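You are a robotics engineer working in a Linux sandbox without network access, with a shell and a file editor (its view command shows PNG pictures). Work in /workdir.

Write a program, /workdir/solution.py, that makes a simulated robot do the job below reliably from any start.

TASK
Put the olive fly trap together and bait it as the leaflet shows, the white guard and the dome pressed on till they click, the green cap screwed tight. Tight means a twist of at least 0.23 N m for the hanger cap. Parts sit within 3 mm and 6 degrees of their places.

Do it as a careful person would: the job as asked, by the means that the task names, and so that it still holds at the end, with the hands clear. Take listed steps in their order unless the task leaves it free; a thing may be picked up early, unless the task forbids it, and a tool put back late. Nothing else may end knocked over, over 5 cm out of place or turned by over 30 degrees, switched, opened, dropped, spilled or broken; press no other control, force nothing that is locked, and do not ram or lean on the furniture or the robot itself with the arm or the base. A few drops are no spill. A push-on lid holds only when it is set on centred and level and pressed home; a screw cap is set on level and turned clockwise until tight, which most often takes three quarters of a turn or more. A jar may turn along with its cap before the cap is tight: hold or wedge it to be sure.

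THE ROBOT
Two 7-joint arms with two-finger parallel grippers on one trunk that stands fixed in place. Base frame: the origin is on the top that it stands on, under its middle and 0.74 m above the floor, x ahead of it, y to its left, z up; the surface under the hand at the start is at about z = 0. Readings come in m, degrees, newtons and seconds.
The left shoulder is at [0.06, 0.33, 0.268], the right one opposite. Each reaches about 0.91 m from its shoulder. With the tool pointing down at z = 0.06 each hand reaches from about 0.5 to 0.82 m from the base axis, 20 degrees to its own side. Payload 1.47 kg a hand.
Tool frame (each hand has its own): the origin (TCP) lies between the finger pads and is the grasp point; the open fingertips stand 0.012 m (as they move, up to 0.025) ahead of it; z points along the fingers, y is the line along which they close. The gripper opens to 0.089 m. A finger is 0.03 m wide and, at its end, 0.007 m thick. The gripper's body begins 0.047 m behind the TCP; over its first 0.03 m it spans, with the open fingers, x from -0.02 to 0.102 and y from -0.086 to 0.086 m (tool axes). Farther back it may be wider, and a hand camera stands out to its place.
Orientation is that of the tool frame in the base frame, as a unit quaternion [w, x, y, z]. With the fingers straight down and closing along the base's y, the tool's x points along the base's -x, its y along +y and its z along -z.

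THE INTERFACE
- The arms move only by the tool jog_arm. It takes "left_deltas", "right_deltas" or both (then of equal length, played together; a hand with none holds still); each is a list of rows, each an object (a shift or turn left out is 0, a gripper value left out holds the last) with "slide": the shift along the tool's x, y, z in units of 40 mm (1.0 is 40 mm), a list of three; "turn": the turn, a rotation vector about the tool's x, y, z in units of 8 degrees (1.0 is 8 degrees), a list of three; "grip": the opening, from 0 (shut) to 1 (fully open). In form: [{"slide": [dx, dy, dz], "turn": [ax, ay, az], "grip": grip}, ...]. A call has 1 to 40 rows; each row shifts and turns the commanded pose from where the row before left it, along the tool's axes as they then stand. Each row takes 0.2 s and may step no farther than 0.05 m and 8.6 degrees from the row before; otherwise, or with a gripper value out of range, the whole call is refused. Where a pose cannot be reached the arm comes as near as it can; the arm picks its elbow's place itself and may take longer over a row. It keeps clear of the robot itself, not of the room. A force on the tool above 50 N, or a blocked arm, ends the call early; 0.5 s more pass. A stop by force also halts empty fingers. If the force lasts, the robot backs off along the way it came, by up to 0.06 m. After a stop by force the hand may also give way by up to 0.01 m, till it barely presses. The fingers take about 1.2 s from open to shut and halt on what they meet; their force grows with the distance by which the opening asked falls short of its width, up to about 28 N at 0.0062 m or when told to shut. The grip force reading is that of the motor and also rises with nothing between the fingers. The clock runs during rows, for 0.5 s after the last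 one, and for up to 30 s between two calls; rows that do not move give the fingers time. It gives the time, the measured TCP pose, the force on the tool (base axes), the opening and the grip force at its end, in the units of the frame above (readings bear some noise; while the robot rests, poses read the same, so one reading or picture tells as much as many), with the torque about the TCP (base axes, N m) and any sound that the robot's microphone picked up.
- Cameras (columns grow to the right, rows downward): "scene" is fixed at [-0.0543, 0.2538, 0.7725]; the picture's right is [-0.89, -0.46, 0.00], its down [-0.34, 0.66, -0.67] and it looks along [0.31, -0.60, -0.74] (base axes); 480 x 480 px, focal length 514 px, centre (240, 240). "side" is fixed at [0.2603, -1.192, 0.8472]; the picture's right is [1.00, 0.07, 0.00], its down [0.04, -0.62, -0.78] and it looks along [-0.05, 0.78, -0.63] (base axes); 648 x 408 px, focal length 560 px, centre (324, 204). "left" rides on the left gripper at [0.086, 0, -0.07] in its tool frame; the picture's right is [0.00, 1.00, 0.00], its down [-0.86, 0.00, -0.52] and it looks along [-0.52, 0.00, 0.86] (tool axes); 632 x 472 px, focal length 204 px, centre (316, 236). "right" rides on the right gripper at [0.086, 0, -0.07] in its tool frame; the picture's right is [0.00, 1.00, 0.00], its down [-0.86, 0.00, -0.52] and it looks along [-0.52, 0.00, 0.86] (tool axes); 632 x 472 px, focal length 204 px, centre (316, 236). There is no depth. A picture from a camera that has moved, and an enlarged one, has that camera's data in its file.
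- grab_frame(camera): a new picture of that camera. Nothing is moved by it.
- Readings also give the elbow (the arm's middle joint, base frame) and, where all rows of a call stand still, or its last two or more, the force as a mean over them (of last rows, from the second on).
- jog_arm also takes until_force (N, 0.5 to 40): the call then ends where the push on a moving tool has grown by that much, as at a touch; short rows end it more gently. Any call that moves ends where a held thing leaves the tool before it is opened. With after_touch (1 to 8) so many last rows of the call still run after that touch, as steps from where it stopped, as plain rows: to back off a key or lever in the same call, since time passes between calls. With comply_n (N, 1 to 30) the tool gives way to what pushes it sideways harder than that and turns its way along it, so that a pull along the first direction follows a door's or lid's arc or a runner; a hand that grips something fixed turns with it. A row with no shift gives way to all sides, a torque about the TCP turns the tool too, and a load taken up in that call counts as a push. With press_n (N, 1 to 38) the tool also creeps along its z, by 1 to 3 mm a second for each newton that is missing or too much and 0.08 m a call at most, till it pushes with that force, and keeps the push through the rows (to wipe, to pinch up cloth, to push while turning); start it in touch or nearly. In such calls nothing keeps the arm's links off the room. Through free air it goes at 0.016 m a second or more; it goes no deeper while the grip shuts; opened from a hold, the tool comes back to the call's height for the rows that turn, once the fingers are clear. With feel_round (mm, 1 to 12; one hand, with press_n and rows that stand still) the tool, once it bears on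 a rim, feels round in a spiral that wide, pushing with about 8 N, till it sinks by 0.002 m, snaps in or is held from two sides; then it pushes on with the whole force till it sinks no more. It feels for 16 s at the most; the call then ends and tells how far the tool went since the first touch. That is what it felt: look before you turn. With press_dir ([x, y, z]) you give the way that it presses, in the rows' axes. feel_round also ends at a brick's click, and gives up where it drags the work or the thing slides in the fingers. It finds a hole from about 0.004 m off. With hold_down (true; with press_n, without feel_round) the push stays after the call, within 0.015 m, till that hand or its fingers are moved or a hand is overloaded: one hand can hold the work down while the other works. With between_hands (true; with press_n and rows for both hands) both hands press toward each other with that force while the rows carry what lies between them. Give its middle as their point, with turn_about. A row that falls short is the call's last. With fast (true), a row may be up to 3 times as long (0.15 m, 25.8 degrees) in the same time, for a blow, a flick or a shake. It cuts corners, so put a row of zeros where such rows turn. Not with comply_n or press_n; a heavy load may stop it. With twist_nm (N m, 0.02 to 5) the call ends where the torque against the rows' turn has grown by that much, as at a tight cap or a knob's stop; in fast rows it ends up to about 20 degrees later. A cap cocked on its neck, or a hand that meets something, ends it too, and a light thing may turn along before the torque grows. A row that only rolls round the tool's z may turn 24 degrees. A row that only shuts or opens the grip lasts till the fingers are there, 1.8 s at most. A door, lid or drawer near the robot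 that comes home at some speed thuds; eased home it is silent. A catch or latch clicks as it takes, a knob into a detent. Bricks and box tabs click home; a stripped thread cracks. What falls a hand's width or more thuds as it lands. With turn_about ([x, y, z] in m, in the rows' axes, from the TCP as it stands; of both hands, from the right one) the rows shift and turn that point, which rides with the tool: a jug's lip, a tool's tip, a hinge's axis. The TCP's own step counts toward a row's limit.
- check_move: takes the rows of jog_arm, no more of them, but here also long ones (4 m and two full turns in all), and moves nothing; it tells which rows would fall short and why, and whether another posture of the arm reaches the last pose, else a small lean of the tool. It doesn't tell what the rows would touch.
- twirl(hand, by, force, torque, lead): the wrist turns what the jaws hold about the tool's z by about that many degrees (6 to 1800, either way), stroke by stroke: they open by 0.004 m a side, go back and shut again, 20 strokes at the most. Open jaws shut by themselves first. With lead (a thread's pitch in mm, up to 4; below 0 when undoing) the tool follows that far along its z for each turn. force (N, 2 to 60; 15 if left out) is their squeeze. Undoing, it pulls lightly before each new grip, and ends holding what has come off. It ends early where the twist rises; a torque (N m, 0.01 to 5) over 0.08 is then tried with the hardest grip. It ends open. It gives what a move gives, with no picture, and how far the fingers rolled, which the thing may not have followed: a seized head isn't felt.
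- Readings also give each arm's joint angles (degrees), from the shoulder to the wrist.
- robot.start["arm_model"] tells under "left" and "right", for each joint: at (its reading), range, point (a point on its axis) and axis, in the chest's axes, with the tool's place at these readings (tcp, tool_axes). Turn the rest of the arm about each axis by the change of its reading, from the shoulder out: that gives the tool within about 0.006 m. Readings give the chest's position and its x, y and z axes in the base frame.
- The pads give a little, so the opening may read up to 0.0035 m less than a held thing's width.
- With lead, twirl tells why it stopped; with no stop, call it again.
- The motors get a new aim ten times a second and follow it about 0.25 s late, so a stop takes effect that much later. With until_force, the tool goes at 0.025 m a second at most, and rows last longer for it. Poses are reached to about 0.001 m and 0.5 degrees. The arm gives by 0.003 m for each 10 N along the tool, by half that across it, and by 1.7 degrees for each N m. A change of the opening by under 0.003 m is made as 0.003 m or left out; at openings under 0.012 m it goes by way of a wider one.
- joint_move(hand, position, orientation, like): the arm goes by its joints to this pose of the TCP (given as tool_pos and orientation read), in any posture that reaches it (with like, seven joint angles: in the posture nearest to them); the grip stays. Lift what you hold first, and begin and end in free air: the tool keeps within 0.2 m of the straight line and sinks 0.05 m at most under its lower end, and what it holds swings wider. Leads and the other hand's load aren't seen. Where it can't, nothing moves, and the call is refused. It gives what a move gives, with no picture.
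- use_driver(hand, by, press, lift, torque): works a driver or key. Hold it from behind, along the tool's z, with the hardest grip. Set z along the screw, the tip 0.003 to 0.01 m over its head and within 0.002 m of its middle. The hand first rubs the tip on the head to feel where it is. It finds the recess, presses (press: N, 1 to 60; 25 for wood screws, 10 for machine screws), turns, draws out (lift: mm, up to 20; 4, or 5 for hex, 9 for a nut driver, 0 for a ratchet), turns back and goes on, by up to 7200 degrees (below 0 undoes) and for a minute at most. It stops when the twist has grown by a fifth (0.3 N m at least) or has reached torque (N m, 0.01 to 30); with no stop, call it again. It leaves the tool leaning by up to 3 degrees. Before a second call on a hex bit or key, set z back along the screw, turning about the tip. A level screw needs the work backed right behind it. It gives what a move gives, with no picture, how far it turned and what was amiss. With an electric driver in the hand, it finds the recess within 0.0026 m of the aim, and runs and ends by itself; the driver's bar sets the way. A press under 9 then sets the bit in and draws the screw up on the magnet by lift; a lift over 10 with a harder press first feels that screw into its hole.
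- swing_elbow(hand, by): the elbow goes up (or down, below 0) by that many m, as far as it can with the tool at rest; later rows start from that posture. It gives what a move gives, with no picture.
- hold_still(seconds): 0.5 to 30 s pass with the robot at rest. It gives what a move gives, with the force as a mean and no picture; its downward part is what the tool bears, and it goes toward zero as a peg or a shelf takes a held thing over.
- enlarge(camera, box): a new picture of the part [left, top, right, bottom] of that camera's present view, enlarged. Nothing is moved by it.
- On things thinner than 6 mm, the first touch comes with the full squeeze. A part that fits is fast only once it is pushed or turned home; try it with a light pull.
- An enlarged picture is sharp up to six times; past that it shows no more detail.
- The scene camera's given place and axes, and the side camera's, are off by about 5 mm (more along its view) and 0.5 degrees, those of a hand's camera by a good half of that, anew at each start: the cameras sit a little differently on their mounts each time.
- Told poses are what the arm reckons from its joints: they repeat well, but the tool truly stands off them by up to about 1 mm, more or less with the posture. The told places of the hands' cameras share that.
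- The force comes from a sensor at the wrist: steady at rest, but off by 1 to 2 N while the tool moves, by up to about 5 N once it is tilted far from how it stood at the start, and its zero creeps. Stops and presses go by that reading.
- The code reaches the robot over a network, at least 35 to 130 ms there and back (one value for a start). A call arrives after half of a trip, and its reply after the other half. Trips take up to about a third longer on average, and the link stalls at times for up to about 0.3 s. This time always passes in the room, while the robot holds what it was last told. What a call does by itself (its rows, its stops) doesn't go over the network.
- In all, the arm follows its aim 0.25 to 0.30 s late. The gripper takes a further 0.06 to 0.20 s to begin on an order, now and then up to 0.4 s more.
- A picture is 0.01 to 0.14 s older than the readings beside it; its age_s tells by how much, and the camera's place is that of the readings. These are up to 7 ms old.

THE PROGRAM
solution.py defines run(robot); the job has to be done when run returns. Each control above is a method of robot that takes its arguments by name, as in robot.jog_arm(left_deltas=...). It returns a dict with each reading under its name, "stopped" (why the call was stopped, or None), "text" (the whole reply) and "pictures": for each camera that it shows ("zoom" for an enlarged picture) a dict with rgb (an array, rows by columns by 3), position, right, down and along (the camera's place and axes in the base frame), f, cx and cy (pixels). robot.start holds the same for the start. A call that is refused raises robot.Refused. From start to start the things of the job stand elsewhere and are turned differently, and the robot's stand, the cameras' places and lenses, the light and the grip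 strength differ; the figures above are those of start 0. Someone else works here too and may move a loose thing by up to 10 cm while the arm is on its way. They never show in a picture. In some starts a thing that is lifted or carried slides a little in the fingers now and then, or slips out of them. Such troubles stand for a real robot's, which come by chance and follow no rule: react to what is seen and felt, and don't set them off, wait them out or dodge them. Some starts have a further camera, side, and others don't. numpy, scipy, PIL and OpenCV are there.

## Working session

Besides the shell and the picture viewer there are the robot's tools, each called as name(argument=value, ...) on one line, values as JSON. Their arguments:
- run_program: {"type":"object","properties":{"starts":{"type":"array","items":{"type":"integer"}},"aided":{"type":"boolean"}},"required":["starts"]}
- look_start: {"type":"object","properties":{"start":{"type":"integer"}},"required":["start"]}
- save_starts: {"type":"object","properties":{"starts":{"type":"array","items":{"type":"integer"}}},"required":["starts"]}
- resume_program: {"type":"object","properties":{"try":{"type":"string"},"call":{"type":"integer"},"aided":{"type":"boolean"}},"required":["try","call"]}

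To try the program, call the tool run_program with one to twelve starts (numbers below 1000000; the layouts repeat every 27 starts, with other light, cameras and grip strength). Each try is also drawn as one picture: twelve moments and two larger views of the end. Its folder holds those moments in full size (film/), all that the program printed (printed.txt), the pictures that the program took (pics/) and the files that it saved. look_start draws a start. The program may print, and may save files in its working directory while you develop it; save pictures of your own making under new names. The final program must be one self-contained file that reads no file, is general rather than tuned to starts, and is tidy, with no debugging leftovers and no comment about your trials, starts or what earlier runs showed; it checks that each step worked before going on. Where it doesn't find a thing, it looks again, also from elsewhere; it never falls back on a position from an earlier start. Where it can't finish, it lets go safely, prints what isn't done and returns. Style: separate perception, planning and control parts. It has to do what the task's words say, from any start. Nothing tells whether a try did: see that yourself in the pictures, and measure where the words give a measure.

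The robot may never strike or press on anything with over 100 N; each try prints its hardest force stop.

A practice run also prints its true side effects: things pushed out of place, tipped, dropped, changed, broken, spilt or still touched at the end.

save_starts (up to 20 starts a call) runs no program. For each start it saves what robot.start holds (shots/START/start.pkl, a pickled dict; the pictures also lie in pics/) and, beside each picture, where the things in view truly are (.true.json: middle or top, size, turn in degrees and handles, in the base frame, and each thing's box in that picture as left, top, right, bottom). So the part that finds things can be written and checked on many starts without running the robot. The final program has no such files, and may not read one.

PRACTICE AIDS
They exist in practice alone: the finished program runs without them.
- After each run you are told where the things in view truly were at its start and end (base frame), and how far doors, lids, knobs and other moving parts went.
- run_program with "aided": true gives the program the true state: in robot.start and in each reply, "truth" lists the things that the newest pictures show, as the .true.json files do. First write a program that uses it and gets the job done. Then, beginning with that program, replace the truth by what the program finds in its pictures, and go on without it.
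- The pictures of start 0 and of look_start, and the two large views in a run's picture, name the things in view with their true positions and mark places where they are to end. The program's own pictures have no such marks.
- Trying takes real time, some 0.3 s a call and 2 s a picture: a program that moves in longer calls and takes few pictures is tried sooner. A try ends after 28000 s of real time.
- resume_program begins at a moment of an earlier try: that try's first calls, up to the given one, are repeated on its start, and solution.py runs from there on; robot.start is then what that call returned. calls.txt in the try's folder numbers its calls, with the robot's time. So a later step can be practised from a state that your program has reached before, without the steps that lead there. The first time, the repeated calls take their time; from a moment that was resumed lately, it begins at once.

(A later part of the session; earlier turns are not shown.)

```bash
cd /workdir && cat src/c_perception.py
```

```text
# ======================================================================================
# Perception
# ======================================================================================

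Shot = namedtuple("Shot", "hand picture tool robot")  # robot: its body as spheres when the picture was taken
Outline = namedtuple("Outline", "colour points normals")
Sighting = namedtuple("Sighting", "match frame")

# The edges of a wide open finger that its hand's camera sees against the background, in the tool frame.
FINGER_EDGES = np.array([[(15.0, 51.9, 1), (15.0, 51.9, 10)], [(14.5, 50.3, 11.05), (14.5, 46.3, 11.05)],
                         [(11.5, 44.65, 10.95), (-11.5, 44.65, 10.95)], [(-14.5, 44.65, 8), (-14.5, 44.65, -24)]]) / 1000
MOUNT_PLAY = np.array([0.0016, 0.0016, 0.004, 0.003, 0.003, 0.003])
GOOD_MATCH, FAIR_MATCH = 0.55, 0.4
BLEED = {"green": 1.35}  # pixels by which a strong colour shows beyond a part that is far off


def ramp(values, low, high):
    return np.clip((values - low) / (high - low), 0, 1)


def colour_maps(rgb):
    """How much each pixel is like each colour, given a picture in which the bare table reads 1."""
    red, green, blue = cv2.GaussianBlur(rgb, (0, 0), 0.6).transpose(2, 0, 1)
    total, least = red + green + blue + 0.1, np.minimum(np.minimum(red, green), blue)
    reddish, yellowish = (red - green) / total, (green - blue) / total
    maps = {"green": ramp(-reddish, 0.04, 0.14), "red": ramp(reddish - 2 * np.abs(yellowish), 0.08, 0.28),
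            "white": np.log(np.maximum(least, 0.65)) / 0.25}
    maps["yellow"] = ramp(yellowish - 0.4 * np.abs(reddish), 0.09, 0.17) * (1 - maps["green"])
    maps["brown"] = ramp(np.minimum(reddish, 2 * yellowish), 0.035, 0.1) * (1 - maps["yellow"]) * (1 - maps["red"])
    maps["wood"] = maps["brown"] + maps["yellow"]
    maps["dark"], maps["light"] = -np.log(np.clip(total, 0.9, 4.0)) / 0.4, np.log(total)
    return {colour: np.ascontiguousarray(image, np.float32) for colour, image in maps.items()}


def camera_frame(picture):
    return pose(picture["position"], axes_along(picture["along"], np.array(picture["right"])))


def grid(xs, ys, z=0.0):
    return np.stack(np.broadcast_arrays(np.asarray(xs)[:, None], ys, z), axis=-1)


def square(reach, pitch):
    """Level shifts that fill a square."""
    marks = pitch * np.arange(-np.ceil(reach / pitch), np.ceil(reach / pitch) + 1)
    return grid(marks, marks).reshape(-1, 3)


def circle(radius, degrees):
    """Level shifts that go round a circle in steps of so many degrees."""
    return radius * np.array([level_direction(bearing) for bearing in range(0, 360, degrees)])


def twisted(frame, twist, centre):
    """A frame after a shift and a small turn (radians) about a centre."""
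    axes = Rotation.from_rotvec(twist[3:]).as_matrix()
    return pose(centre + twist[:3] - axes @ centre, axes) @ frame


def slopes(points, normals, centre):
    """How fast points move along their normals with each of the six parts of a twist."""
    return np.column_stack([normals, np.cross(points - centre, normals)])


def robust_step(rows, offsets, weights, so_far, scatter):
    """The step that explains the offsets best, outliers aside. Each unknown is expected within about 1 of zero."""
    step, weights = np.zeros(len(so_far)), weights * 12 / max(weights.sum(), 20) / scatter ** 2
    for width in (6, 4, 3, 2, 2):
        trust = weights / (1 + ((offsets - rows @ step) / (width * scatter)) ** 2) ** 2
        step = np.linalg.solve((rows.T * trust) @ rows + np.eye(len(step)), rows.T @ (trust * offsets) - so_far)
    return step


class View:
    """A picture of a hand's camera. Parts are given to it as (shape, frame)."""

    def __init__(self, shot, world, table_colour, mount):
        picture, self.tool, self.world = shot.picture, shot.tool, world
        self.rgb = (picture["rgb"] / table_colour).astype(np.float32)
        self.maps = colour_maps(self.rgb)
        self.size = np.array(self.rgb.shape[1::-1])
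        self.focus, self.centre = picture["f"], np.array([picture["cx"], picture["cy"]]) - 0.5
        self.told = camera_frame(picture)
        self.set_mount(mount)
        self.robot = shot.robot[np.linalg.norm(shot.robot[:, :3] - self.eye, axis=1) > shot.robot[:, 3] + 0.015]

    def set_mount(self, mount):
        """Takes the camera to stand off its told place by a twist in its own frame."""
        self.camera = self.told @ twisted(np.eye(4), mount, np.zeros(3))
        self.eye = self.camera[:3, 3]

    def pixels(self, points):
        local = carry(np.linalg.inv(self.camera), points)
        return self.centre + self.focus * local[..., :2] / np.maximum(local[..., 2:], 1e-3)

    def grain(self, point):
        """The size of a pixel at a point."""
        return np.linalg.norm(point - self.eye) / self.focus

    def sample(self, colour, points):
        """A colour's map at points, given in rows; not a number outside the picture."""
        pixels = np.clip(self.pixels(points), -9, self.size + 9).astype(np.float32)
        if not pixels.size:
            return np.zeros(pixels.shape[:2])
        return cv2.remap(self.maps[colour], pixels, None, cv2.INTER_LINEAR, borderValue=np.nan)

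    def sees(self, points, parts=()):
        """Which points are in the picture, and hidden neither by the robot, nor by the backdrop, nor by these parts."""
        pixels, rays = self.pixels(points), points - self.eye
        seen = ((pixels > 2) & (pixels < self.size - 3)).all(axis=1)
        seen &= self.world.backdrop_gap(self.eye + np.linspace(0.15, 0.85, 8)[:, None, None] * rays, 0.0).min(axis=0) > -0.005
        centres = self.robot[:, :3] - self.eye
        along = unit(rays) @ centres.T
        chords = along ** 2 + self.robot[:, 3] ** 2 - (centres ** 2).sum(axis=1)
        seen &= ~((chords > 0) & (along > 0) & (along - np.sqrt(np.abs(chords)) < np.linalg.norm(rays, axis=1)[:, None])).any(axis=1)
        for shape, frame in parts:
            local = np.linalg.inv(frame)
            seen &= shape.first_hit(carry(local, self.eye), carry(local, points), shape.section) > 0.995
        return seen

    def silhouette(self, shape, frame):
        points, normals = shape.silhouette(carry(np.linalg.inv(frame), self.eye), shape.outline_shown(frame))
        points = points + BLEED.get(shape.colour, 0.0) * max(self.grain(frame[:3, 3]) - 0.0003, 0.0) * normals
        return Outline(shape.colour, carry(frame, points), normals @ frame[:3, :3].T)

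    def outlines(self, parts, others):
        """What shows of the silhouettes of some parts, and which share of the best seen one is not hidden.

        An edge does not show against a part of its own colour, nor against a finger, which mirrors it.
        """
        outlines, share = [], 0.0
        for i, (shape, frame) in enumerate(parts):
            colour, points, normals = self.silhouette(shape, frame)
            seen = self.sees(points, [*parts[:i], *parts[i + 1:], *others])
            beyond = points + 0.03 * unit(points - self.eye)
            shows = seen & self.sees(beyond) & ~self._backed_by(points, [other for other in others if other[0].colour == colour])
            if shows.sum() > max(5, 0.15 * len(shows)):
                outlines.append(Outline(colour, points[shows], normals[shows]))
                share = max(share, seen.mean())
        return outlines, share

    def _backed_by(self, points, parts):
        backed = np.zeros(len(points), bool)
        for shape, frame in parts:
            local = np.linalg.inv(frame)
            backed |= np.isfinite(shape.first_hit(carry(local, self.eye), carry(local, points), shape.section))
        return backed

    def match(self, outlines, depth, shifts=np.zeros((1, 3))):
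        """How well outlines part their colour from its surroundings (1 at best), after each of these shifts."""
        steps = [np.zeros((len(shifts), 0))]
        for colour, points, normals in outlines:
            inside, outside = (self.sample(colour, points + side * normals + shifts[:, None]) for side in (-depth, depth))
            steps.append(np.clip(inside - outside, -1, 1) * ramp(inside, -0.6, 0.2))
        steps = np.hstack(steps)
        return np.nansum(steps, axis=1) / np.maximum(np.isfinite(steps).sum(axis=1), max(0.6 * steps.shape[1], 1))

    def edges(self, outlines, reach):
        """For points of the outlines: they, their normals, how far out from there their colour ends, and how clearly."""
        marks, found = np.linspace(-1.5 * reach, 1.5 * reach, 37), [np.zeros((0, 8))]
        for colour, points, normals in outlines:
            profiles = self.sample(colour, points[:, None] + marks[:, None] * normals[:, None])
            drops = np.nan_to_num(-ndimage.gaussian_filter1d(profiles, 1.8, order=1, mode="nearest")) * 4.5
            peaks = 6 + np.argmax((np.minimum(drops, 0.8 + 0.2 * drops) * (1 - 0.5 * (marks / reach) ** 2))[:, 6:-6], axis=1)
            near = peaks[:, None] + np.arange(-3, 4)
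            around = np.take_along_axis(drops, near, axis=1)
            strengths = around.max(axis=1)
            around = np.maximum(around - 0.5 * strengths[:, None], 1e-6)
            offsets = (around * marks[near]).sum(axis=1) / around.sum(axis=1)
            found.append(np.column_stack([points, normals, offsets, ramp(strengths, 0.1, 0.6)]))
        found = np.vstack(found)
        return found[:, :3], found[:, 3:6], found[:, 6], found[:, 7]

    def score(self, figure, frame, others):
        """How well a figure fits the picture in this frame. It counts for less when much of it is hidden."""
        outlines, share = self.outlines(placed(figure, frame), others)
        return float(self.match(outlines, max(0.0013, 1.5 * self.grain(frame[:3, 3])))[0] * ramp(share, 0.1, 0.5))

    def fit(self, figure, frame, others, freedom, centre, reach):
        """Moves a figure onto the edges in the picture. `freedom` lists the twists about `centre` that it may take."""
        so_far = np.zeros(len(freedom))
        for share in (1, 0.6, 0.35, 0.35):
            span = max(share * reach, 3 * self.grain(centre), 0.0015)
            outlines, _ = self.outlines(placed(figure, twisted(frame, so_far @ freedom, centre)), others)
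            points, normals, offsets, weights = self.edges(outlines, span)
            so_far += robust_step(slopes(points, normals, centre) @ freedom.T, offsets, weights, so_far, span / 5)
        frame = twisted(frame, so_far @ freedom, centre)
        return Sighting(self.score(figure, frame, others), frame)

    def finger_outline(self):
        points, normals = [], []
        for side in (-1, 1):
            for first, last in carry(self.tool, FINGER_EDGES * [1, side, 1]):
                points.append(np.linspace(first, last, max(8, int(np.linalg.norm(last - first) / 0.001))))
                across = unit(np.cross(last - first, points[-1] - self.eye))
                normals.append(across * np.sign(across @ (first / 2 + last / 2 - carry(self.tool, [0, side * 0.047, -0.005])))[:, None])
        return Outline("dark", np.vstack(points), np.vstack(normals))


def placed(figure, frame):
    return [(shape, frame @ seat) for shape, seat in figure]


def oddness(frame):
    """By how much a part has to fit better to be taken as lying, or as lying nose down, rather than as standing."""
    return 0.03 * (frame[2, 2] < 0.7) + 0.04 * (frame[2, 2] < -0.3)


def table_colour(shots, world):
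    """The colour that the table has for a camera: that of most of what lies right before the robot."""
    spots, colours = grid(np.arange(0.12, 0.4, 0.005), np.arange(-0.3, 0.3, 0.005)).reshape(-1, 3), []
    for shot in shots:
        view = View(shot, world, 1.0, np.zeros(6))
        columns, rows = view.pixels(spots[view.sees(spots)]).round().astype(int).T
        colours.append(view.rgb[rows, columns])
    return np.median(np.vstack(colours), axis=0)


def camera_mount(views):
    """How a camera stands off its told place, from where it sees the open fingers of its own hand."""
    so_far = np.zeros(6)
    for span in (0.009, 0.007, 0.005, 0.003, 0.002, 0.002):
        found = []
        for view in views:
            points, normals, offsets, weights = view.edges([view.finger_outline()], span)
            rows = -(slopes(points, normals, view.eye).reshape(-1, 2, 3) @ view.camera[:3, :3]).reshape(-1, 6)
            found.append(np.column_stack([rows * MOUNT_PLAY, offsets, weights]))
        found = np.vstack(found)
        so_far += robust_step(found[:, :6], found[:, 6], found[:, 7], so_far, span / 10)
        for view in views:
            view.set_mount(so_far * MOUNT_PLAY)
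    return so_far * MOUNT_PLAY


class Fronts:
    """Where, going away from the robot over the table, a colour begins."""

    AHEAD = np.arange(0.3, 0.66, 0.005)

    def __init__(self, views, colour):
        spots = grid(self.AHEAD, World.ACROSS)
        total = weight = np.zeros(spots.shape[:2])
        for view in views:
            beyond, before = (np.maximum(view.sample(colour, spots + [side, 0, 0]), 0) for side in (0.012, -0.012))
            step = np.clip(beyond - before, -1, 1)
            seen = view.sees(spots.reshape(-1, 3)).reshape(step.shape) & np.isfinite(step)
            nearness = seen / np.linalg.norm(spots - view.eye, axis=-1) ** 4
            total, weight = total + nearness * (np.nan_to_num(step) - 0.3), weight + nearness
        self.steps = total / (weight + 1.0)

    def find(self, width, y_range):
        """The clearest straight front of this width with its middle in a range: its x over World.ACROSS, infinite beside it."""
        across, best = World.ACROSS, (-np.inf,)
        for slant in np.arange(-0.24, 0.25, 0.02):
            for middle in across[(across >= y_range[0]) & (across <= y_range[1])]:
                on = np.flatnonzero(np.abs(across - middle) <= width / 2 + 0.001)
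                rows = np.arange(len(self.AHEAD))[:, None] + np.round(slant * (across[on] - middle) / 0.005).astype(int)
                sums = ndimage.gaussian_filter1d(self.steps[np.clip(rows, 0, len(self.AHEAD) - 1), on].sum(axis=1), 1.5)
                best = max(best, (sums.max(), self.AHEAD[sums.argmax()], middle, slant))
        _, x, middle, slant = best
        return np.where(np.abs(across - middle) <= width / 2 + 0.001, x + slant * (across - middle), np.inf)


class Eyes:
    """Keeps the world up to date from the pictures of the hands' cameras."""

    SPOTS = grid(np.arange(-0.06, 0.62, 0.005), np.arange(-0.6, 0.6, 0.005))

    def __init__(self, robot, control, arms, world):
        self.robot, self.control, self.arms, self.world = robot, control, arms, world
        self.lenses = {hand: robot.start["pictures"][hand] for hand in HANDS}
        self.cameras = {hand: np.linalg.inv(control.tool(hand)) @ camera_frame(self.lenses[hand]) for hand in HANDS}
        self.table_colours, self.mounts = {}, {}

    # ---- pictures ----

    def _robot_spheres(self):
        spheres = [self.world.stand]
        for hand, arm in self.arms.items():
< truncated lines 282-323 >
..., thing.shape.middle), reach)

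    def _follow(self, view, thing, load=None):
        """The best sighting of a thing about where it is thought to be."""
        outlines, _ = view.outlines(placed(self.world.figure(thing), thing.frame), self._others(view, thing, load))
        shifts = square(0.012, 0.002)
        matches = view.match(outlines, max(0.002, 1.5 * view.grain(thing.middle)), shifts) - 10 * np.linalg.norm(shifts, axis=1)
        return self._settle(view, thing, shifted(thing.frame, shifts[matches.argmax()]), load, 0.003)

    def _tiles(self, view, thing, shape, lift, side):
        """The middles of the tiles of the table on which a thing's colour shows and on which it could stand."""
        spots = self.SPOTS + [0, self.world.midline, lift + min(shape.height / 2, shape.radius)]
        spots = spots[view.sample(shape.colour, spots) > 0.45]
        spots = spots[(self.world.backdrop_gap(spots, 0.0) > 0) & (view.eye[2] - spots[:, 2] > 0.2 * np.linalg.norm(spots - view.eye, axis=1))]
        spots = spots[np.unique(np.round(spots / 0.01), axis=0, return_index=True)[1]]
        spots = spots[view.sees(spots, self._others(view, thing))]
        return np.unique(np.round(spots / side), axis=0) * [side, side, 0]

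    def _search_trap(self, view, thing, load):
        """Sightings of a thing that has fallen onto the trap."""
        frames, reach = self.world.perches(thing), 0.002 + 0.08 * thing.shape.radius
        matches = [view.match([view.silhouette(thing.shape, frame)], reach)[0] for frame in frames]
        return [self._settle(view, thing, self._settle(view, thing, frames[i], load, 2 * reach).frame, load, reach)
                for i in np.argsort(matches)[-6:] if matches[i] > 0.25]

    def _search(self, view, thing, load=None):
        """Sightings of a thing anywhere in a picture: standing, lying or perched; the best first."""
        world, figure = self.world, self.world.figure(thing)
        shape, seat = max(figure, key=lambda part: part[0].radius)
        pitch = np.clip(0.2 * shape.radius, 0.003, 0.006)
        shifts = square(7 * pitch, pitch)

        def best_on(tile, axis):
            frame = world.resting(thing, tile, axis)
            matches = view.match([view.silhouette(shape, frame @ seat)], max(pitch, 1.5 * view.grain(tile)), shifts)
            return matches.max(), tile + shifts[matches.argmax()], axis

        def best(guesses, count):
            return sorted(guesses, key=lambda guess: -guess[0])[:count]

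        tiles = self._tiles(view, thing, shape, seat[2, 3], 14 * pitch)
        guesses = best([best_on(tile, UP) for tile in tiles], 6)
        places, guesses = [place for _, place, _ in guesses], guesses[:3]
        for tilt in thing.shape.lying_tilts:
            axes = [tilted(bearing, tilt) for bearing in range(0, 180 if thing.shape.reversible else 360, 15)]
            guesses += best([guess for axis in axes for guess in best([best_on(place, axis) for place in places], 1)], 3)
        sightings = [Sighting(0.0, None)] + [Sighting(match - 0.04, frame) for match, frame in self._search_trap(view, thing, load)]
        for match, place, axis in guesses:
            if match > 0.25:
                match, frame = self._settle(view, thing, world.resting(thing, place, axis), load, 2 * pitch)
                if world.has_room_for(thing, frame) and not world.is_perched(thing, frame):
                    sightings.append(Sighting(match - oddness(frame), frame))
        return sorted(sightings, key=lambda sighting: -sighting.match)

    # ---- which way round things are ----

    @staticmethod
    def _loop_evidence(view, frame):
        """What speaks for the cap lying this way round: its loop shows past the one end, or its dark hollow at the other."""
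        eye, tips = carry(np.linalg.inv(frame), view.eye), square(0.002, 0.002) + [0, 0, CAP.top - 0.004]
        loop = np.isinf(CAP.first_hit(eye, tips, CAP.section * 1.1)) * view.sample("green", carry(frame, tips)[None])
        rim, middle = (view.sample("light", carry(frame, [circle(radius, 30)])) for radius in (0.0235, 0.009))
        hollow = ramp(np.nan_to_num(rim - middle).mean(), 0.05, 0.3) * ramp(-unit(eye)[2], 0.25, 0.5)
        return (np.nan_to_num(loop).max() + 0.5 * hollow) * view.sees(carry(frame, [CAP.middle]))[0]

    @staticmethod
    def _spoke_evidence(view, frame):
        """What speaks for the guard being this way up: the six spokes in its top show, as they must where that faces the camera."""
        rings = np.vstack([circle(radius, 5) for radius in (0.006, 0.008, 0.010, 0.012)]) + (GUARD.height - 0.001) * UP
        wave = np.exp(6j * np.arctan2(rings[:, 1], rings[:, 0]))
        spokes = np.abs(np.nan_to_num(view.sample("light", carry(frame, rings + square(0.002, 0.001)[:, None])) @ wave)).max() / len(wave)
        facing = unit(view.eye - frame[:3, 3]) @ frame[:3, 2]
        clearness = ramp(-view.grain(frame[:3, 3]), -0.0008, -0.0005) * ramp(-abs(facing), -0.97, -0.92)
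        return 2 * clearness * (ramp(spokes, 0.02, 0.08) - 0.5 * ramp(facing, 0.1, 0.3))

    def _seat_yaw(self, view, frame, others):
        """The yaw of the base, from its two ring seats, which show as light circles, and the tablets in them."""
        yaws = np.arange(0.0, 360.0, 1.0)
        seats = frame[:3, 3] + circle(RING_SEAT, 1)[:, None]
        inner, crest, outer = (seats + circle(radius, 12) + RING_HEIGHT * UP for radius in (0.0108, 0.0132, 0.0156))
        ridges = view.sample("light", crest) - (view.sample("light", inner) + view.sample("light", outer)) / 2
        seen = view.sees(crest.reshape(-1, 3), [(BASE, frame), *others]).reshape(ridges.shape)
        rings = (np.clip(np.nan_to_num(ridges), -0.2, 0.2) * seen).mean(axis=1)
        rings = ndimage.gaussian_filter1d(rings + np.roll(rings, 180), 1.0, mode="wrap")
        tablets = np.nan_to_num(view.sample("brown", seats + circle(0.005, 12) + (BOWL_FLOOR + TABLET.height) * UP)).mean(axis=1)
        before = heading(frame[:3, 0])
        rough = rings + 0.005 * np.cos(np.radians(yaws - before)) + (0.05 * tablets if self.world.tablets[0].mounted else 0)
        near = rough.argmax() + np.arange(-6, 7)
        peak = np.maximum(rings[near % 360] - 0.7 * rings[near % 360].max(), 1e-9)
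        return peak @ near / peak.sum() if rings[near % 360].max() > 0.02 else before

    def _oriented(self, views, thing, frame, load):
        """Settles what a silhouette leaves open: which end of the guard or a lying cap is which, and how the base is turned."""
        if thing.shape is GUARD or thing.shape is CAP and abs(frame[2, 2]) < 0.3:
            evidence, flipped = self._loop_evidence if thing.shape is CAP else self._spoke_evidence, thing.shape.turned_over(frame)
            known = 0.0 if thing.frame is None else 0.6 * frame[:3, 2] @ thing.frame[:3, 2]
            return flipped if sum(evidence(view, flipped) - evidence(view, frame) for view in views) > known else frame
        if thing is self.world.base and not self.world.tablets[1].mounted:
            return pose(frame[:3, 3], turn(UP, self._seat_yaw(views[0], frame, self._others(views[0], thing, load))))
        return frame

    def _note(self, views, thing, frame, load=None):
        """Takes a sighting into the world; the clearest view comes first. True if the thing is not where it was thought to be."""
        was = thing.frame
        if thing is self.world.base and was is not None:
            frame = pose(frame[:3, 3], was[:3, :3])
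        self.world.place(thing, self._oriented(views, thing, frame, load))
        if was is None:
            return True
        turned = angle_between(*(f[:3, 0 if thing is self.world.base else 2] for f in (was, thing.frame)))
        turned = min(turned, 180 - turned) if thing.shape.reversible else turned
        return turned > 15 or np.linalg.norm(carry(was, thing.shape.middle) - thing.middle) > 0.012

    # ---- what the job asks ----

    def take_stock(self, shots):
        """Learns the cameras from the first look round, and finds the leaflet, the boxes and the parts."""
        world, views = self.world, []
        for hand in HANDS:
            own = [shot for shot in shots if shot.hand == hand]
            self.table_colours[hand] = table_colour(own, world)
            views += [View(shot, world, self.table_colours[hand], np.zeros(6)) for shot in own]
            self.mounts[hand] = camera_mount(views[-len(own):])
        world.leaflet_front = Fronts(views, "white").find(World.LEAFLET_WIDTH, (-0.45, 0.45))
        wood = Fronts(views, "wood")
        world.box_front = np.minimum(*(wood.find(World.BOX_WIDTH, world.midline + np.array(beside)) for beside in ((-0.56, -0.38), (0.38, 0.56))))
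        for thing in world.things:
            frames = [frame for view in views for match, frame in self._search(view, thing) if match > GOOD_MATCH]
            if frames:
                frame = max(frames, key=lambda frame: self._agreement(views, thing, frame))
                ranked = [views[i] for i in np.argsort(-self._clearness(views, thing, frame))]
                self._note(ranked, thing, self._settle(ranked[0], thing, frame, None, 0.004).frame)

    def _agreement(self, views, thing, frame):
        """How well a thing in this frame fits all views."""
        scores = [view.score(self.world.figure(thing), frame, self._others(view, thing)) for view in views]
        return np.average(scores, weights=self._clearness(views, thing, frame)) - oddness(frame)

    def _clearness(self, views, thing, frame):
        """How well each view would show a thing in this frame."""
        middle = carry(frame, thing.shape.middle)
        shares = np.array([view.outlines([(thing.shape, frame)], self._others(view, thing))[1] for view in views])
        return (ramp(shares, 0.5, 1.0) + 1e-6) * [unit(view.eye - middle)[2] / view.grain(middle) for view in views]

    def _shown(self, view, thing, load):
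        """The share of a thing's silhouette that a picture should show."""
        return view.outlines(placed(self.world.figure(thing), thing.frame), self._others(view, thing, load))[1]

    def _is_gone(self, view, thing, load):
        """Whether a picture shows clearly that a thing is not where it was. If it is there, its place is brought up to date."""
        sight = view.eye - thing.middle
        if self._shown(view, thing, load) < 0.7 or np.linalg.norm(sight) > 0.5 or unit(sight)[2] < 0.45:
            return False
        match, frame = self._follow(view, thing, load)
        if match > 0.75 and np.linalg.norm(sight) < 0.35 and apart(frame, thing.frame) > 0.002:
            self.world.place(thing, frame)
        return match < FAIR_MATCH

    def glance(self, hand, load=None):
        """Checks all loose things in a wide picture, and looks in it for those that are missing. True if any has moved."""
        view, world = self._view(hand), self.world
        loose = [thing for thing in world.loose() if not (load and thing is load.thing)]
        gone = [thing for thing in loose if thing.frame is not None and self._is_gone(view, thing, load)]
        for thing in gone:
            world.lose(thing, thing.middle)
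        for thing in loose:
            if thing.frame is None:
                match, frame = self._search(view, thing, load)[0]
                if match > FAIR_MATCH:
                    self._note([view], thing, frame, load)
                    self.watch(hand, thing, load)
                    gone += [thing] * (thing.frame is not None)
        return bool(gone)

    def watch(self, hand, thing, load=None):
        """Takes a close look at a thing, or at the trap. True if it is not where it was."""
        view = self._close_view(hand, thing)
        match, frame = self._follow(view, thing, load)
        if match < 0.85:
            other = self._search(view, thing, load)[0]
            if other.match > max(match + 0.12, GOOD_MATCH):
                match, frame = other
        if match > FAIR_MATCH:
            return self._note([view], thing, frame, load)
        if self._shown(view, thing, load) > 0.6:
            self.world.lose(thing, thing.middle)
        return thing.frame is None

    def refine(self, hand, thing):
        """Takes a last look at a thing between the open fingers, for a small correction. A flat view tells too little."""
        if unit(carry(self.control.tool(hand), HAND_CAMERA) - thing.middle)[2] > 0.35:
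            match, frame = self._follow(self._close_view(hand, thing), thing)
            if match > GOOD_MATCH and apart(frame, thing.frame) < 0.006:
                self.world.place(thing, frame)

    def hold(self, hand, load):
        """How a held thing sits between the fingers: it may have slid, or swung about the line on which they close."""
        tool, figure = self.control.tool(hand), self.world.figure(load.thing)
        frame = tool @ load.hold
        view = self._view(hand, carry(frame, load.thing.shape.middle), load.thing.shape.extent + 0.02)
        others = self._others(view, load.thing)
        pivot = carry(tool, [0, 0, fingertip_reach(load.width) - 0.006])
        ways = np.zeros((3, 6))
        ways[:2, :3], ways[2, 3:] = tool[:3, [0, 2]].T, tool[:3, 1]
        best = view.fit(figure, frame, others, ways * [[0.0006], [0.002], [0.004]], pivot, 0.004)
        if best.match < 0.75:
            shifts = grid(np.arange(-0.012, 0.013, 0.002), np.arange(-0.008, 0.023, 0.002))[..., :2].reshape(-1, 2) @ ways[:2, :3]
            guesses = []
            for swing in [0.0] if load.thing.shape in (TABLET, GUARD, CAP) else np.radians(np.arange(-70, 71, 7)):
                swung = twisted(frame, swing * ways[2], pivot)
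                outlines, share = view.outlines(placed(figure, swung), others)
                matches = view.match(outlines, 0.002, shifts) * ramp(share, 0.1, 0.5) - 8 * np.linalg.norm(shifts * [2, 2, 1], axis=1)
                guesses.append((matches.max() - 0.2 * np.tanh(5 * abs(swing)), swing, shifted(swung, shifts[matches.argmax()])))
            _, swing, guess = max(guesses, key=lambda guess: guess[0])
            other = view.fit(figure, guess, others, ways * [[0.002], [0.002], [0.06 if swing else 0.004]], pivot, 0.004)
            if other.match > best.match + (0.3 if swing else 0.15):
                best = other
        change = np.abs(carry(best.frame, load.thing.shape.skin) - carry(frame, load.thing.shape.skin)).max()
        return np.linalg.inv(tool) @ best.frame if best.match > FAIR_MATCH and change > 0.0015 else load.hold

    def sits(self, hand, thing, play):
        """Whether a part that was put on the trap shows in its seat, to within some play."""
        base = self.world.base
        view = self._close_view(hand, base)
        match, frame = self._follow(view, base)
        if match > FAIR_MATCH:
            self._note([view], base, frame)
        match, frame = self._follow(view, thing)
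        return match > (0.3 if thing.shape is TABLET else FAIR_MATCH) and apart(frame, thing.frame) < play
```

```bash
cd /workdir && sed -n 275,330p src/c_perception.py
```

```text
        self.table_colours, self.mounts = {}, {}

    # ---- pictures ----

    def _robot_spheres(self):
        spheres = [self.world.stand]
        for hand, arm in self.arms.items():
            opening = self.control.opening(hand)
            pads = [(x, side * (opening / 2 + 0.004), fingertip_reach(opening) - z, 0.0045)
                    for side in (-1, 1) for x in np.linspace(-0.012, 0.012, 6) for z in np.arange(0.003, 0.045, 0.005)]
            gripper = np.vstack([gripper_spheres(opening), pads])
            spheres += [np.column_stack([carry(self.control.tool(hand), gripper[:, :3]), gripper[:, 3]]),
                        np.column_stack([arm.link_centres(self.control.joints(hand))[0], arm.radii])]
        return np.vstack(spheres)

    def shoot(self, hand, point=None, radius=None):
        """Takes a picture: a wide one, or one that is enlarged to show this much round a point."""
        tool = self.control.tool(hand)
        if point is None:
            picture = self.robot.grab_frame(camera=hand)["pictures"][hand]
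        else:
            lens = self.lenses[hand]
            size, local = np.array(lens["rgb"].shape[1::-1]), carry(np.linalg.inv(tool @ self.cameras[hand]), point)
            depth = max(local[2], 0.03)
            half = size / size[1] * np.clip(lens["f"] * radius * np.linalg.norm(local) / depth ** 2, size[1] / 12, size[1] / 2)
            middle = np.clip([lens["cx"], lens["cy"]] + lens["f"] * local[:2] / depth, half, size - half)
            picture = self.robot.enlarge(camera=hand, box=np.r_[middle - half, middle + half].round().astype(int).tolist())["pictures"]["zoom"]
        return Shot(hand, picture, tool, self._robot_spheres())

    def _view(self, hand, point=None, radius=None):
        return View(self.shoot(hand, point, radius), self.world, self.table_colours[hand], self.mounts[hand])

    def _close_view(self, hand, thing):
        if thing is self.world.base:
            return self._view(hand, thing.frame[:3, 3] + self.world.trap_top() / 2 * UP, 0.095)
        return self._view(hand, thing.middle, thing.shape.extent + 0.025)

    # ---- finding a thing in a picture ----

    def _others(self, view, thing, load=None):
        """The parts that may hide a thing."""
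        skip = self.world.trap() if thing is self.world.base else [thing]
        return [(other.shape, other.frame) for other in self.world.known(skip)] + ([(load.thing.shape, view.tool @ load.hold)] if load else [])

    def _settle(self, view, thing, frame, load, reach):
        """Fits a thing to the picture: by shifting it level if it stands, by turning it too if it lies, and freely if it is perched."""
        ways = range(6) if self.world.is_perched(thing, frame) else (0, 1, 5) if frame[2, 2] < 0.7 else (0, 1)
        freedom = reach * np.diag([1, 1, 0.2, 10, 10, 20])[list(ways)]
        return view.fit(self.world.figure(thing), frame, self._others(view, thing, load), freedom, carry(frame, thing.shape.middle), reach)

    def _follow(self, view, thing, load=None):
        """The best sighting of a thing about where it is thought to be."""
        outlines, _ = view.outlines(placed(self.world.figure(thing), thing.frame), self._others(view, thing, load))
        shifts = square(0.012, 0.002)
        matches = view.match(outlines, max(0.002, 1.5 * view.grain(thing.middle)), shifts) - 10 * np.linalg.norm(shifts, axis=1)
        return self._settle(view, thing, shifted(thing.frame, shifts[matches.argmax()]), load, 0.003)
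```

```bash
cd /workdir && cat src/d_planning.py | head -250
```

```text
# ======================================================================================
# Planning
# ======================================================================================

Grasp = namedtuple("Grasp", "cost hand tool way_out width opening")  # way_out: the direction in which the hand backs off
Load = namedtuple("Load", "thing hold width")  # hold: the thing's frame in the tool frame

YAWS = np.arange(0.0, 360.0, 15.0)
WRIST_SPHERES = np.array([(0, 0, -0.19, 0.05), (0, 0, -0.25, 0.06)])
ROLL_LIMIT = 122.0
LEAN_RANGE = (-58.0, 40.0)
APPROACH = 0.07
SELF_MARGIN = 0.02
TRAVEL_HEIGHT = 0.20
TABLET_OFFSET = 0.0045
PAD_CLEARANCE = 0.0016


def penalty(room, least, plenty):
    """0 with plenty of room, rising to 1 at the least that will do, and infinite below that."""
    return np.where(room < least, np.inf, np.clip((plenty - room) / (plenty - least), 0, 1) ** 2)


def likeness(grasp, other):
    """1 for a grasp that repeats another, less if only the hand and its lean are the same."""
    if grasp.hand != other.hand or abs(attitude(grasp.tool)[1] - attitude(other.tool)[1]) > 5:
        return 0.0
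    return 1.0 if np.abs(grasp.tool - other.tool).max() < 0.3 and apart(grasp.tool, other.tool) < 0.015 else 0.3


def raised(frames, height):
    frames = np.array(frames)
    frames[..., 2, 3] += height
    return frames


def at_height(frame, z):
    return raised(frame, z - frame[2, 3])


def upright_lean(hold):
    """The lean of the tool at which a held thing stands upright."""
    return float(np.degrees(np.arctan2(-hold[0, 2], -hold[2, 2])))


def tilt_at(hold, lean):
    """How far a held thing is from upright when the tool has this lean."""
    return angle_between(tool_axes(0, lean) @ hold[:3, 2], UP)


def stands_up(shape, hold, lean):
    return tilt_at(hold, lean) < shape.rights_from + 1.5


def release_leans(shape, hold, taken_at):
    """Groups of leans at which to let go of a thing: best so that it stands, else so that it lies on its side, else as it was taken.

    The mildest lean of a group comes last.
    """
    upright = upright_lean(hold)
    leans = np.clip(upright - np.sign(upright) * np.arange(0, min(abs(upright), shape.rights_from) + 1, 15), *LEAN_RANGE)
    standing = [lean for lean in dict.fromkeys(leans) if stands_up(shape, hold, lean)]
    on_side = [lean for lean in sorted(range(-50, 41, 5), key=abs) for tilt in shape.lying_tilts[:1] if abs(tilt_at(hold, lean) - tilt) < 8]
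    return [leans for leans in (standing, on_side[:1], [taken_at]) if leans]


def tool_for(hold, origin, yaw, lean):
    """The tool pose that puts the origin of a held thing at `origin`."""
    axes = tool_axes(yaw, lean)
    return pose(origin - axes @ hold[:3, 3], axes)


def hold_of(thing, tool):
    """A thing's frame in the tool frame once the jaws have centred it."""
    seen = np.linalg.inv(tool) @ thing.frame
    axis = unit(seen[:3, 2] * ([0, 1, 0] if abs(seen[1, 2]) > 0.7 else [1, 0, 1]))
    if thing.shape.reversible and axis[2] > 0:
        axis = -axis
    return pose(carry(seen, thing.shape.middle) * [1, 0, 1] - thing.shape.height / 2 * axis, axes_along(axis, seen[:3, 0]))


def follow_thing(tool, was, thing):
    """A tool pose at a thing, moved along with the thing from the frame where it was."""
    before = carry(was, thing.shape.middle)
    spin = wrap(heading(thing.frame[:3, 2]) - heading(was[:3, 2]), 180) if 45 < thing.tilt < 135 else 0.0
    return pose(thing.middle + turn(UP, spin) @ (tool[:3, 3] - before), turn(UP, spin) @ tool[:3, :3])


class Planner:
    """Chooses hands, grasps and ways that are in reach and keep clear of everything."""

    def __init__(self, arms, world):
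        self.arms, self.world = arms, world
        self._robot = {}
        for hand, other in zip(HANDS, HANDS[::-1]):
            rest = self.lookouts(other)[0]
            gripper = gripper_spheres(FULL_OPENING)
            gripper = gripper[gripper[:, 3] > 0.012]
            shunned = np.vstack([column_spheres(arms), np.column_stack([carry(rest, gripper[:, :3]), gripper[:, 3]]),
                                 np.column_stack([arms[other].link_centres(self.posture(other, rest))[0], arms[other].radii])])
            self._robot[hand] = np.vstack([mast_spheres(), shunned + [0, 0, 0, SELF_MARGIN]])

    def around(self, hand, bearing, radius, z, lean=0.0):
        """A tool pose at a bearing from the shoulder (positive: away from the other arm), its camera outward."""
        shoulder = self.arms[hand].shoulder
        bearing *= np.sign(shoulder[1])
        return pose([*(shoulder + radius * level_direction(bearing))[:2], z], tool_axes(bearing + 180, lean))

    def drawn_in(self, hand, tool):
        """A high pose at an easy distance from the shoulder, about on the way to this one."""
        shoulder = self.arms[hand].shoulder
        return self.around(hand, np.clip(heading(tool[:3, 3] - shoulder) * np.sign(shoulder[1]), -45, 70), 0.33, 0.35)

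    def lookouts(self, hand):
        """Poses from which a hand's camera overlooks its half of the table. The first is its place of rest."""
        return [self.around(hand, 70, 0.35, 0.35), self.around(hand, 5, 0.28, 0.35), self.around(hand, -50, 0.36, 0.35)]

    def further_lookouts(self, hand):
        """Poses for looking into the corners that the usual ones leave out."""
        return [self.around(hand, bearing, radius, 0.3, lean)
                for bearing, radius, lean in ((-75, 0.3, 10), (-25, 0.42, -15), (35, 0.42, -15), (95, 0.3, 10))]

    def posture(self, hand, tool):
        return self.arms[hand].upright_postures(tool[None])[0][0]

    # ---- how good a pose is ----

    @staticmethod
    def body(opening, load=None):
        """The hand, and what it holds, as spheres in the tool frame."""
        spheres = [gripper_spheres(opening), WRIST_SPHERES]
        if load:
            skin = carry(load.hold, load.thing.shape.skin)
            spheres.append(np.column_stack([skin, np.zeros(len(skin))]))
        return np.vstack(spheres)

    @staticmethod
    def _placed(tools, spheres):
        return np.einsum("nab,kb->nka", tools[:, :3, :3], spheres[:, :3]) + tools[:, None, :3, 3]

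    def room(self, tools, spheres, skip=()):
        """The least distance of the spheres from the things on the table."""
        return (self.world.gap(self._placed(tools, spheres), skip, 0.08) - 1.1 * spheres[:, 3]).min(-1)

    def headroom(self, tools, spheres):
        """The least distance of the spheres from the table."""
        return (self._placed(tools, spheres)[..., 2] - spheres[:, 3]).min(-1)

    def _self_gap(self, hand, postures, opening):
        """The least distance of the hand and the forearm from the rest of the robot."""
        arm = self.arms[hand]
        links, gripper = arm.link_centres(postures), gripper_spheres(opening)
        gripper = gripper[(gripper[:, 3] > 0.01) | (np.abs(gripper[:, 0]) > 0.01) & (gripper[:, 2] > gripper[:, 2].max() - 0.001)]
        outer = np.concatenate([links[:, -6:], self._placed(arm.tool_poses(postures), gripper)], axis=1)
        radii = np.concatenate([arm.radii[-6:], gripper[:, 3]])
        own = (np.linalg.norm(outer[:, :, None] - links[:, None, :6], axis=-1) - radii[:, None] - arm.radii[:6]).min(axis=(1, 2))
        return np.minimum(own, sphere_gap(outer, radii, self._robot[hand]))

    def strain(self, hand, tools, opening=0.05, roll_limit=ROLL_LIMIT):
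        """How awkward each pose is for the arm; infinite where it cannot take it."""
        arm = self.arms[hand]
        postures, reached = arm.upright_postures(tools)
        elbow, wrist, roll = postures[:, 3], postures[:, 5], np.abs(postures[:, 6])
        cost = (penalty(arm.slack(postures)[:, :6].min(axis=1), 2, 20) + penalty(elbow, 28, 60)
                + 2 * penalty(wrist, 12, 45) + 3 * penalty(170 - roll, 0, 105)
                + 3 * penalty(self._self_gap(hand, postures, opening), 0.002, 0.045))
        return np.where(reached & (roll < roll_limit), cost, np.inf)

    def _approach_cost(self, hand, tools, opening, skip, ways_out=UP, roll_limit=ROLL_LIMIT):
        """How good it is to come up to each pose in a straight line, with a free view. Where the hand has no room, the arm is not asked."""
        spheres = self.body(opening)
        stages = np.array([tools] * 3)
        stages[..., :3, 3] += np.multiply.outer([0, APPROACH / 2, APPROACH], np.broadcast_to(ways_out, (len(tools), 3)))
        room = np.min([self.room(stage, spheres, skip) for stage in stages], axis=0)
        cost = 3 * penalty(room, 0.002, 0.025) + penalty(self.headroom(tools, spheres[spheres[:, 3] > 0.01]), 0.003, 0.012)
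        cost += ramp(-self.world.backdrop_gap(self._placed(tools, HAND_CAMERA[None])[:, 0] * [1, 1, 0]), -0.02, 0.02)
        for stage in stages[[0, 2]]:
            fit = np.isfinite(cost)
            if fit.any():
                cost[fit] += self.strain(hand, stage[fit], opening, roll_limit) / 2
        return cost

    # ---- grasps ----

    def _grasps(self, thing, tools, width, extra, roll_limit=ROLL_LIMIT):
        """Those of the tool poses that will do as grasps, the best first. `extra` holds further costs for each hand."""
        grasps, tools = [], np.array(tools)
        skip = self.world.trap() if thing is self.world.base else [thing]
        leaning = tools[:, 2, 2] > -0.99
        for spare, slanted, awkward in ((0.018, False, 0.0), (0.018, True, 0.1), (0.008, False, 0.7), (0.008, True, 0.8)):
            opening, ways_out = width + spare, -tools[:, :3, 2] if slanted else np.tile(UP, (len(tools), 1))
            bulk = self.body(opening)[self.body(opening)[:, 3] > 0.01]
            free = (self.headroom(tools, self.body(width)) > 0.0002) & (self.room(tools, bulk) > 0.002) & (leaning | (not slanted))
            for hand in HANDS:
                fit = free & np.isfinite(extra[hand])
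                if fit.any():
                    cost = self._approach_cost(hand, tools[fit], opening, skip, ways_out[fit], roll_limit) + extra[hand][fit] + awkward
                    grasps += [Grasp(c, hand, tool, way_out, width, opening)
                               for c, tool, way_out in zip(cost, tools[fit], ways_out[fit]) if np.isfinite(c)]
        return sorted(grasps, key=lambda grasp: grasp.cost)

    @staticmethod
    def _seating_loads(thing):
        """The ways of holding a thing from above in which it can be put on its seat."""
        shape = thing.shape
        width = 2 * shape.grip_radius
        return [Load(thing, pose([offset, 0, shape.grip_height + fingertip_reach(width)], tool_axes(0)), width)
                for offset in ((TABLET_OFFSET, -TABLET_OFFSET) if shape is TABLET else (0.0,))]

    def _seating_cost(self, hand, load):
        return min((cost for cost, _ in self.placings(hand, load)), default=np.inf)

    def seating_costs(self, thing):
        """For each hand, how hard it is to put a thing on its seat where the trap now stands."""
        return {hand: min(self._seating_cost(hand, load) for load in self._seating_loads(thing)) for hand in HANDS}

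    def seating_grasps(self, thing):
        """Grasps from above with which the same hand can put an upright thing on its seat."""
        if thing.tilt > 20:
            return []
        loads = self._seating_loads(thing)
        tools = [tool_for(load.hold, thing.frame[:3, 3], yaw, 0) for load in loads for yaw in YAWS]
        extra = {hand: np.repeat([self._seating_cost(hand, load) for load in loads], len(YAWS)) for hand in HANDS}
        return self._grasps(thing, tools, loads[0].width, extra)

    def bowl_grasps(self, tablet):
        """Grasps for a tablet that has fallen into the base, where the fingers only just fit between the funnel and the wall."""
        centre, width = self.world.base.frame[:3, 3], 2 * TABLET.grip_radius
        bearing = heading(tablet.middle - centre)
        tips = BOWL_FLOOR + TABLET.grip_height if tablet.tilt < 20 else RING_HEIGHT + 0.002
        place = centre + (RING_SEAT - TABLET_OFFSET) * level_direction(bearing) + (tips + fingertip_reach(width)) * UP
        tools = np.array([pose(place, tool_axes(bearing + flip)) for flip in (0, 180)])
        return [Grasp(cost, hand, tool, UP, width, width + 0.007) for hand in HANDS
                for cost, tool in zip(self._approach_cost(hand, tools, width, [tablet] + self.world.trap(), roll_limit=160), tools)
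                if np.isfinite(cost)]

    def staging_grasps(self, thing):
        """Grasps with which a thing can be put elsewhere on the table; those with which it can be stood up on the spot cost least."""
        shape, lift = self.world.handle(thing)
        axis, lies = thing.frame[:3, 2], thing.tilt > 20
        if lies:
            attitudes = [(heading(axis) + flip, lean) for flip in (0, 180) for lean in (-58, -52, -45, -38, -30, -20, -10, 0, 10, 20, 28, 34, 40)]
        elif thing is self.world.base:
            attitudes = [(yaw, lean) for yaw in YAWS for lean in (-10, 0, 10)]
        else:
            attitudes = [(yaw, lean) for yaw in YAWS for lean in (-50, -35, -20, 0, 20, 30, 40)]
        width, floor = 2 * shape.waist_radius, lift + (shape.grip_height if shape in (DOME, BASE) else PAD_CLEARANCE)
        tools, releases, costs = [], [], []
```

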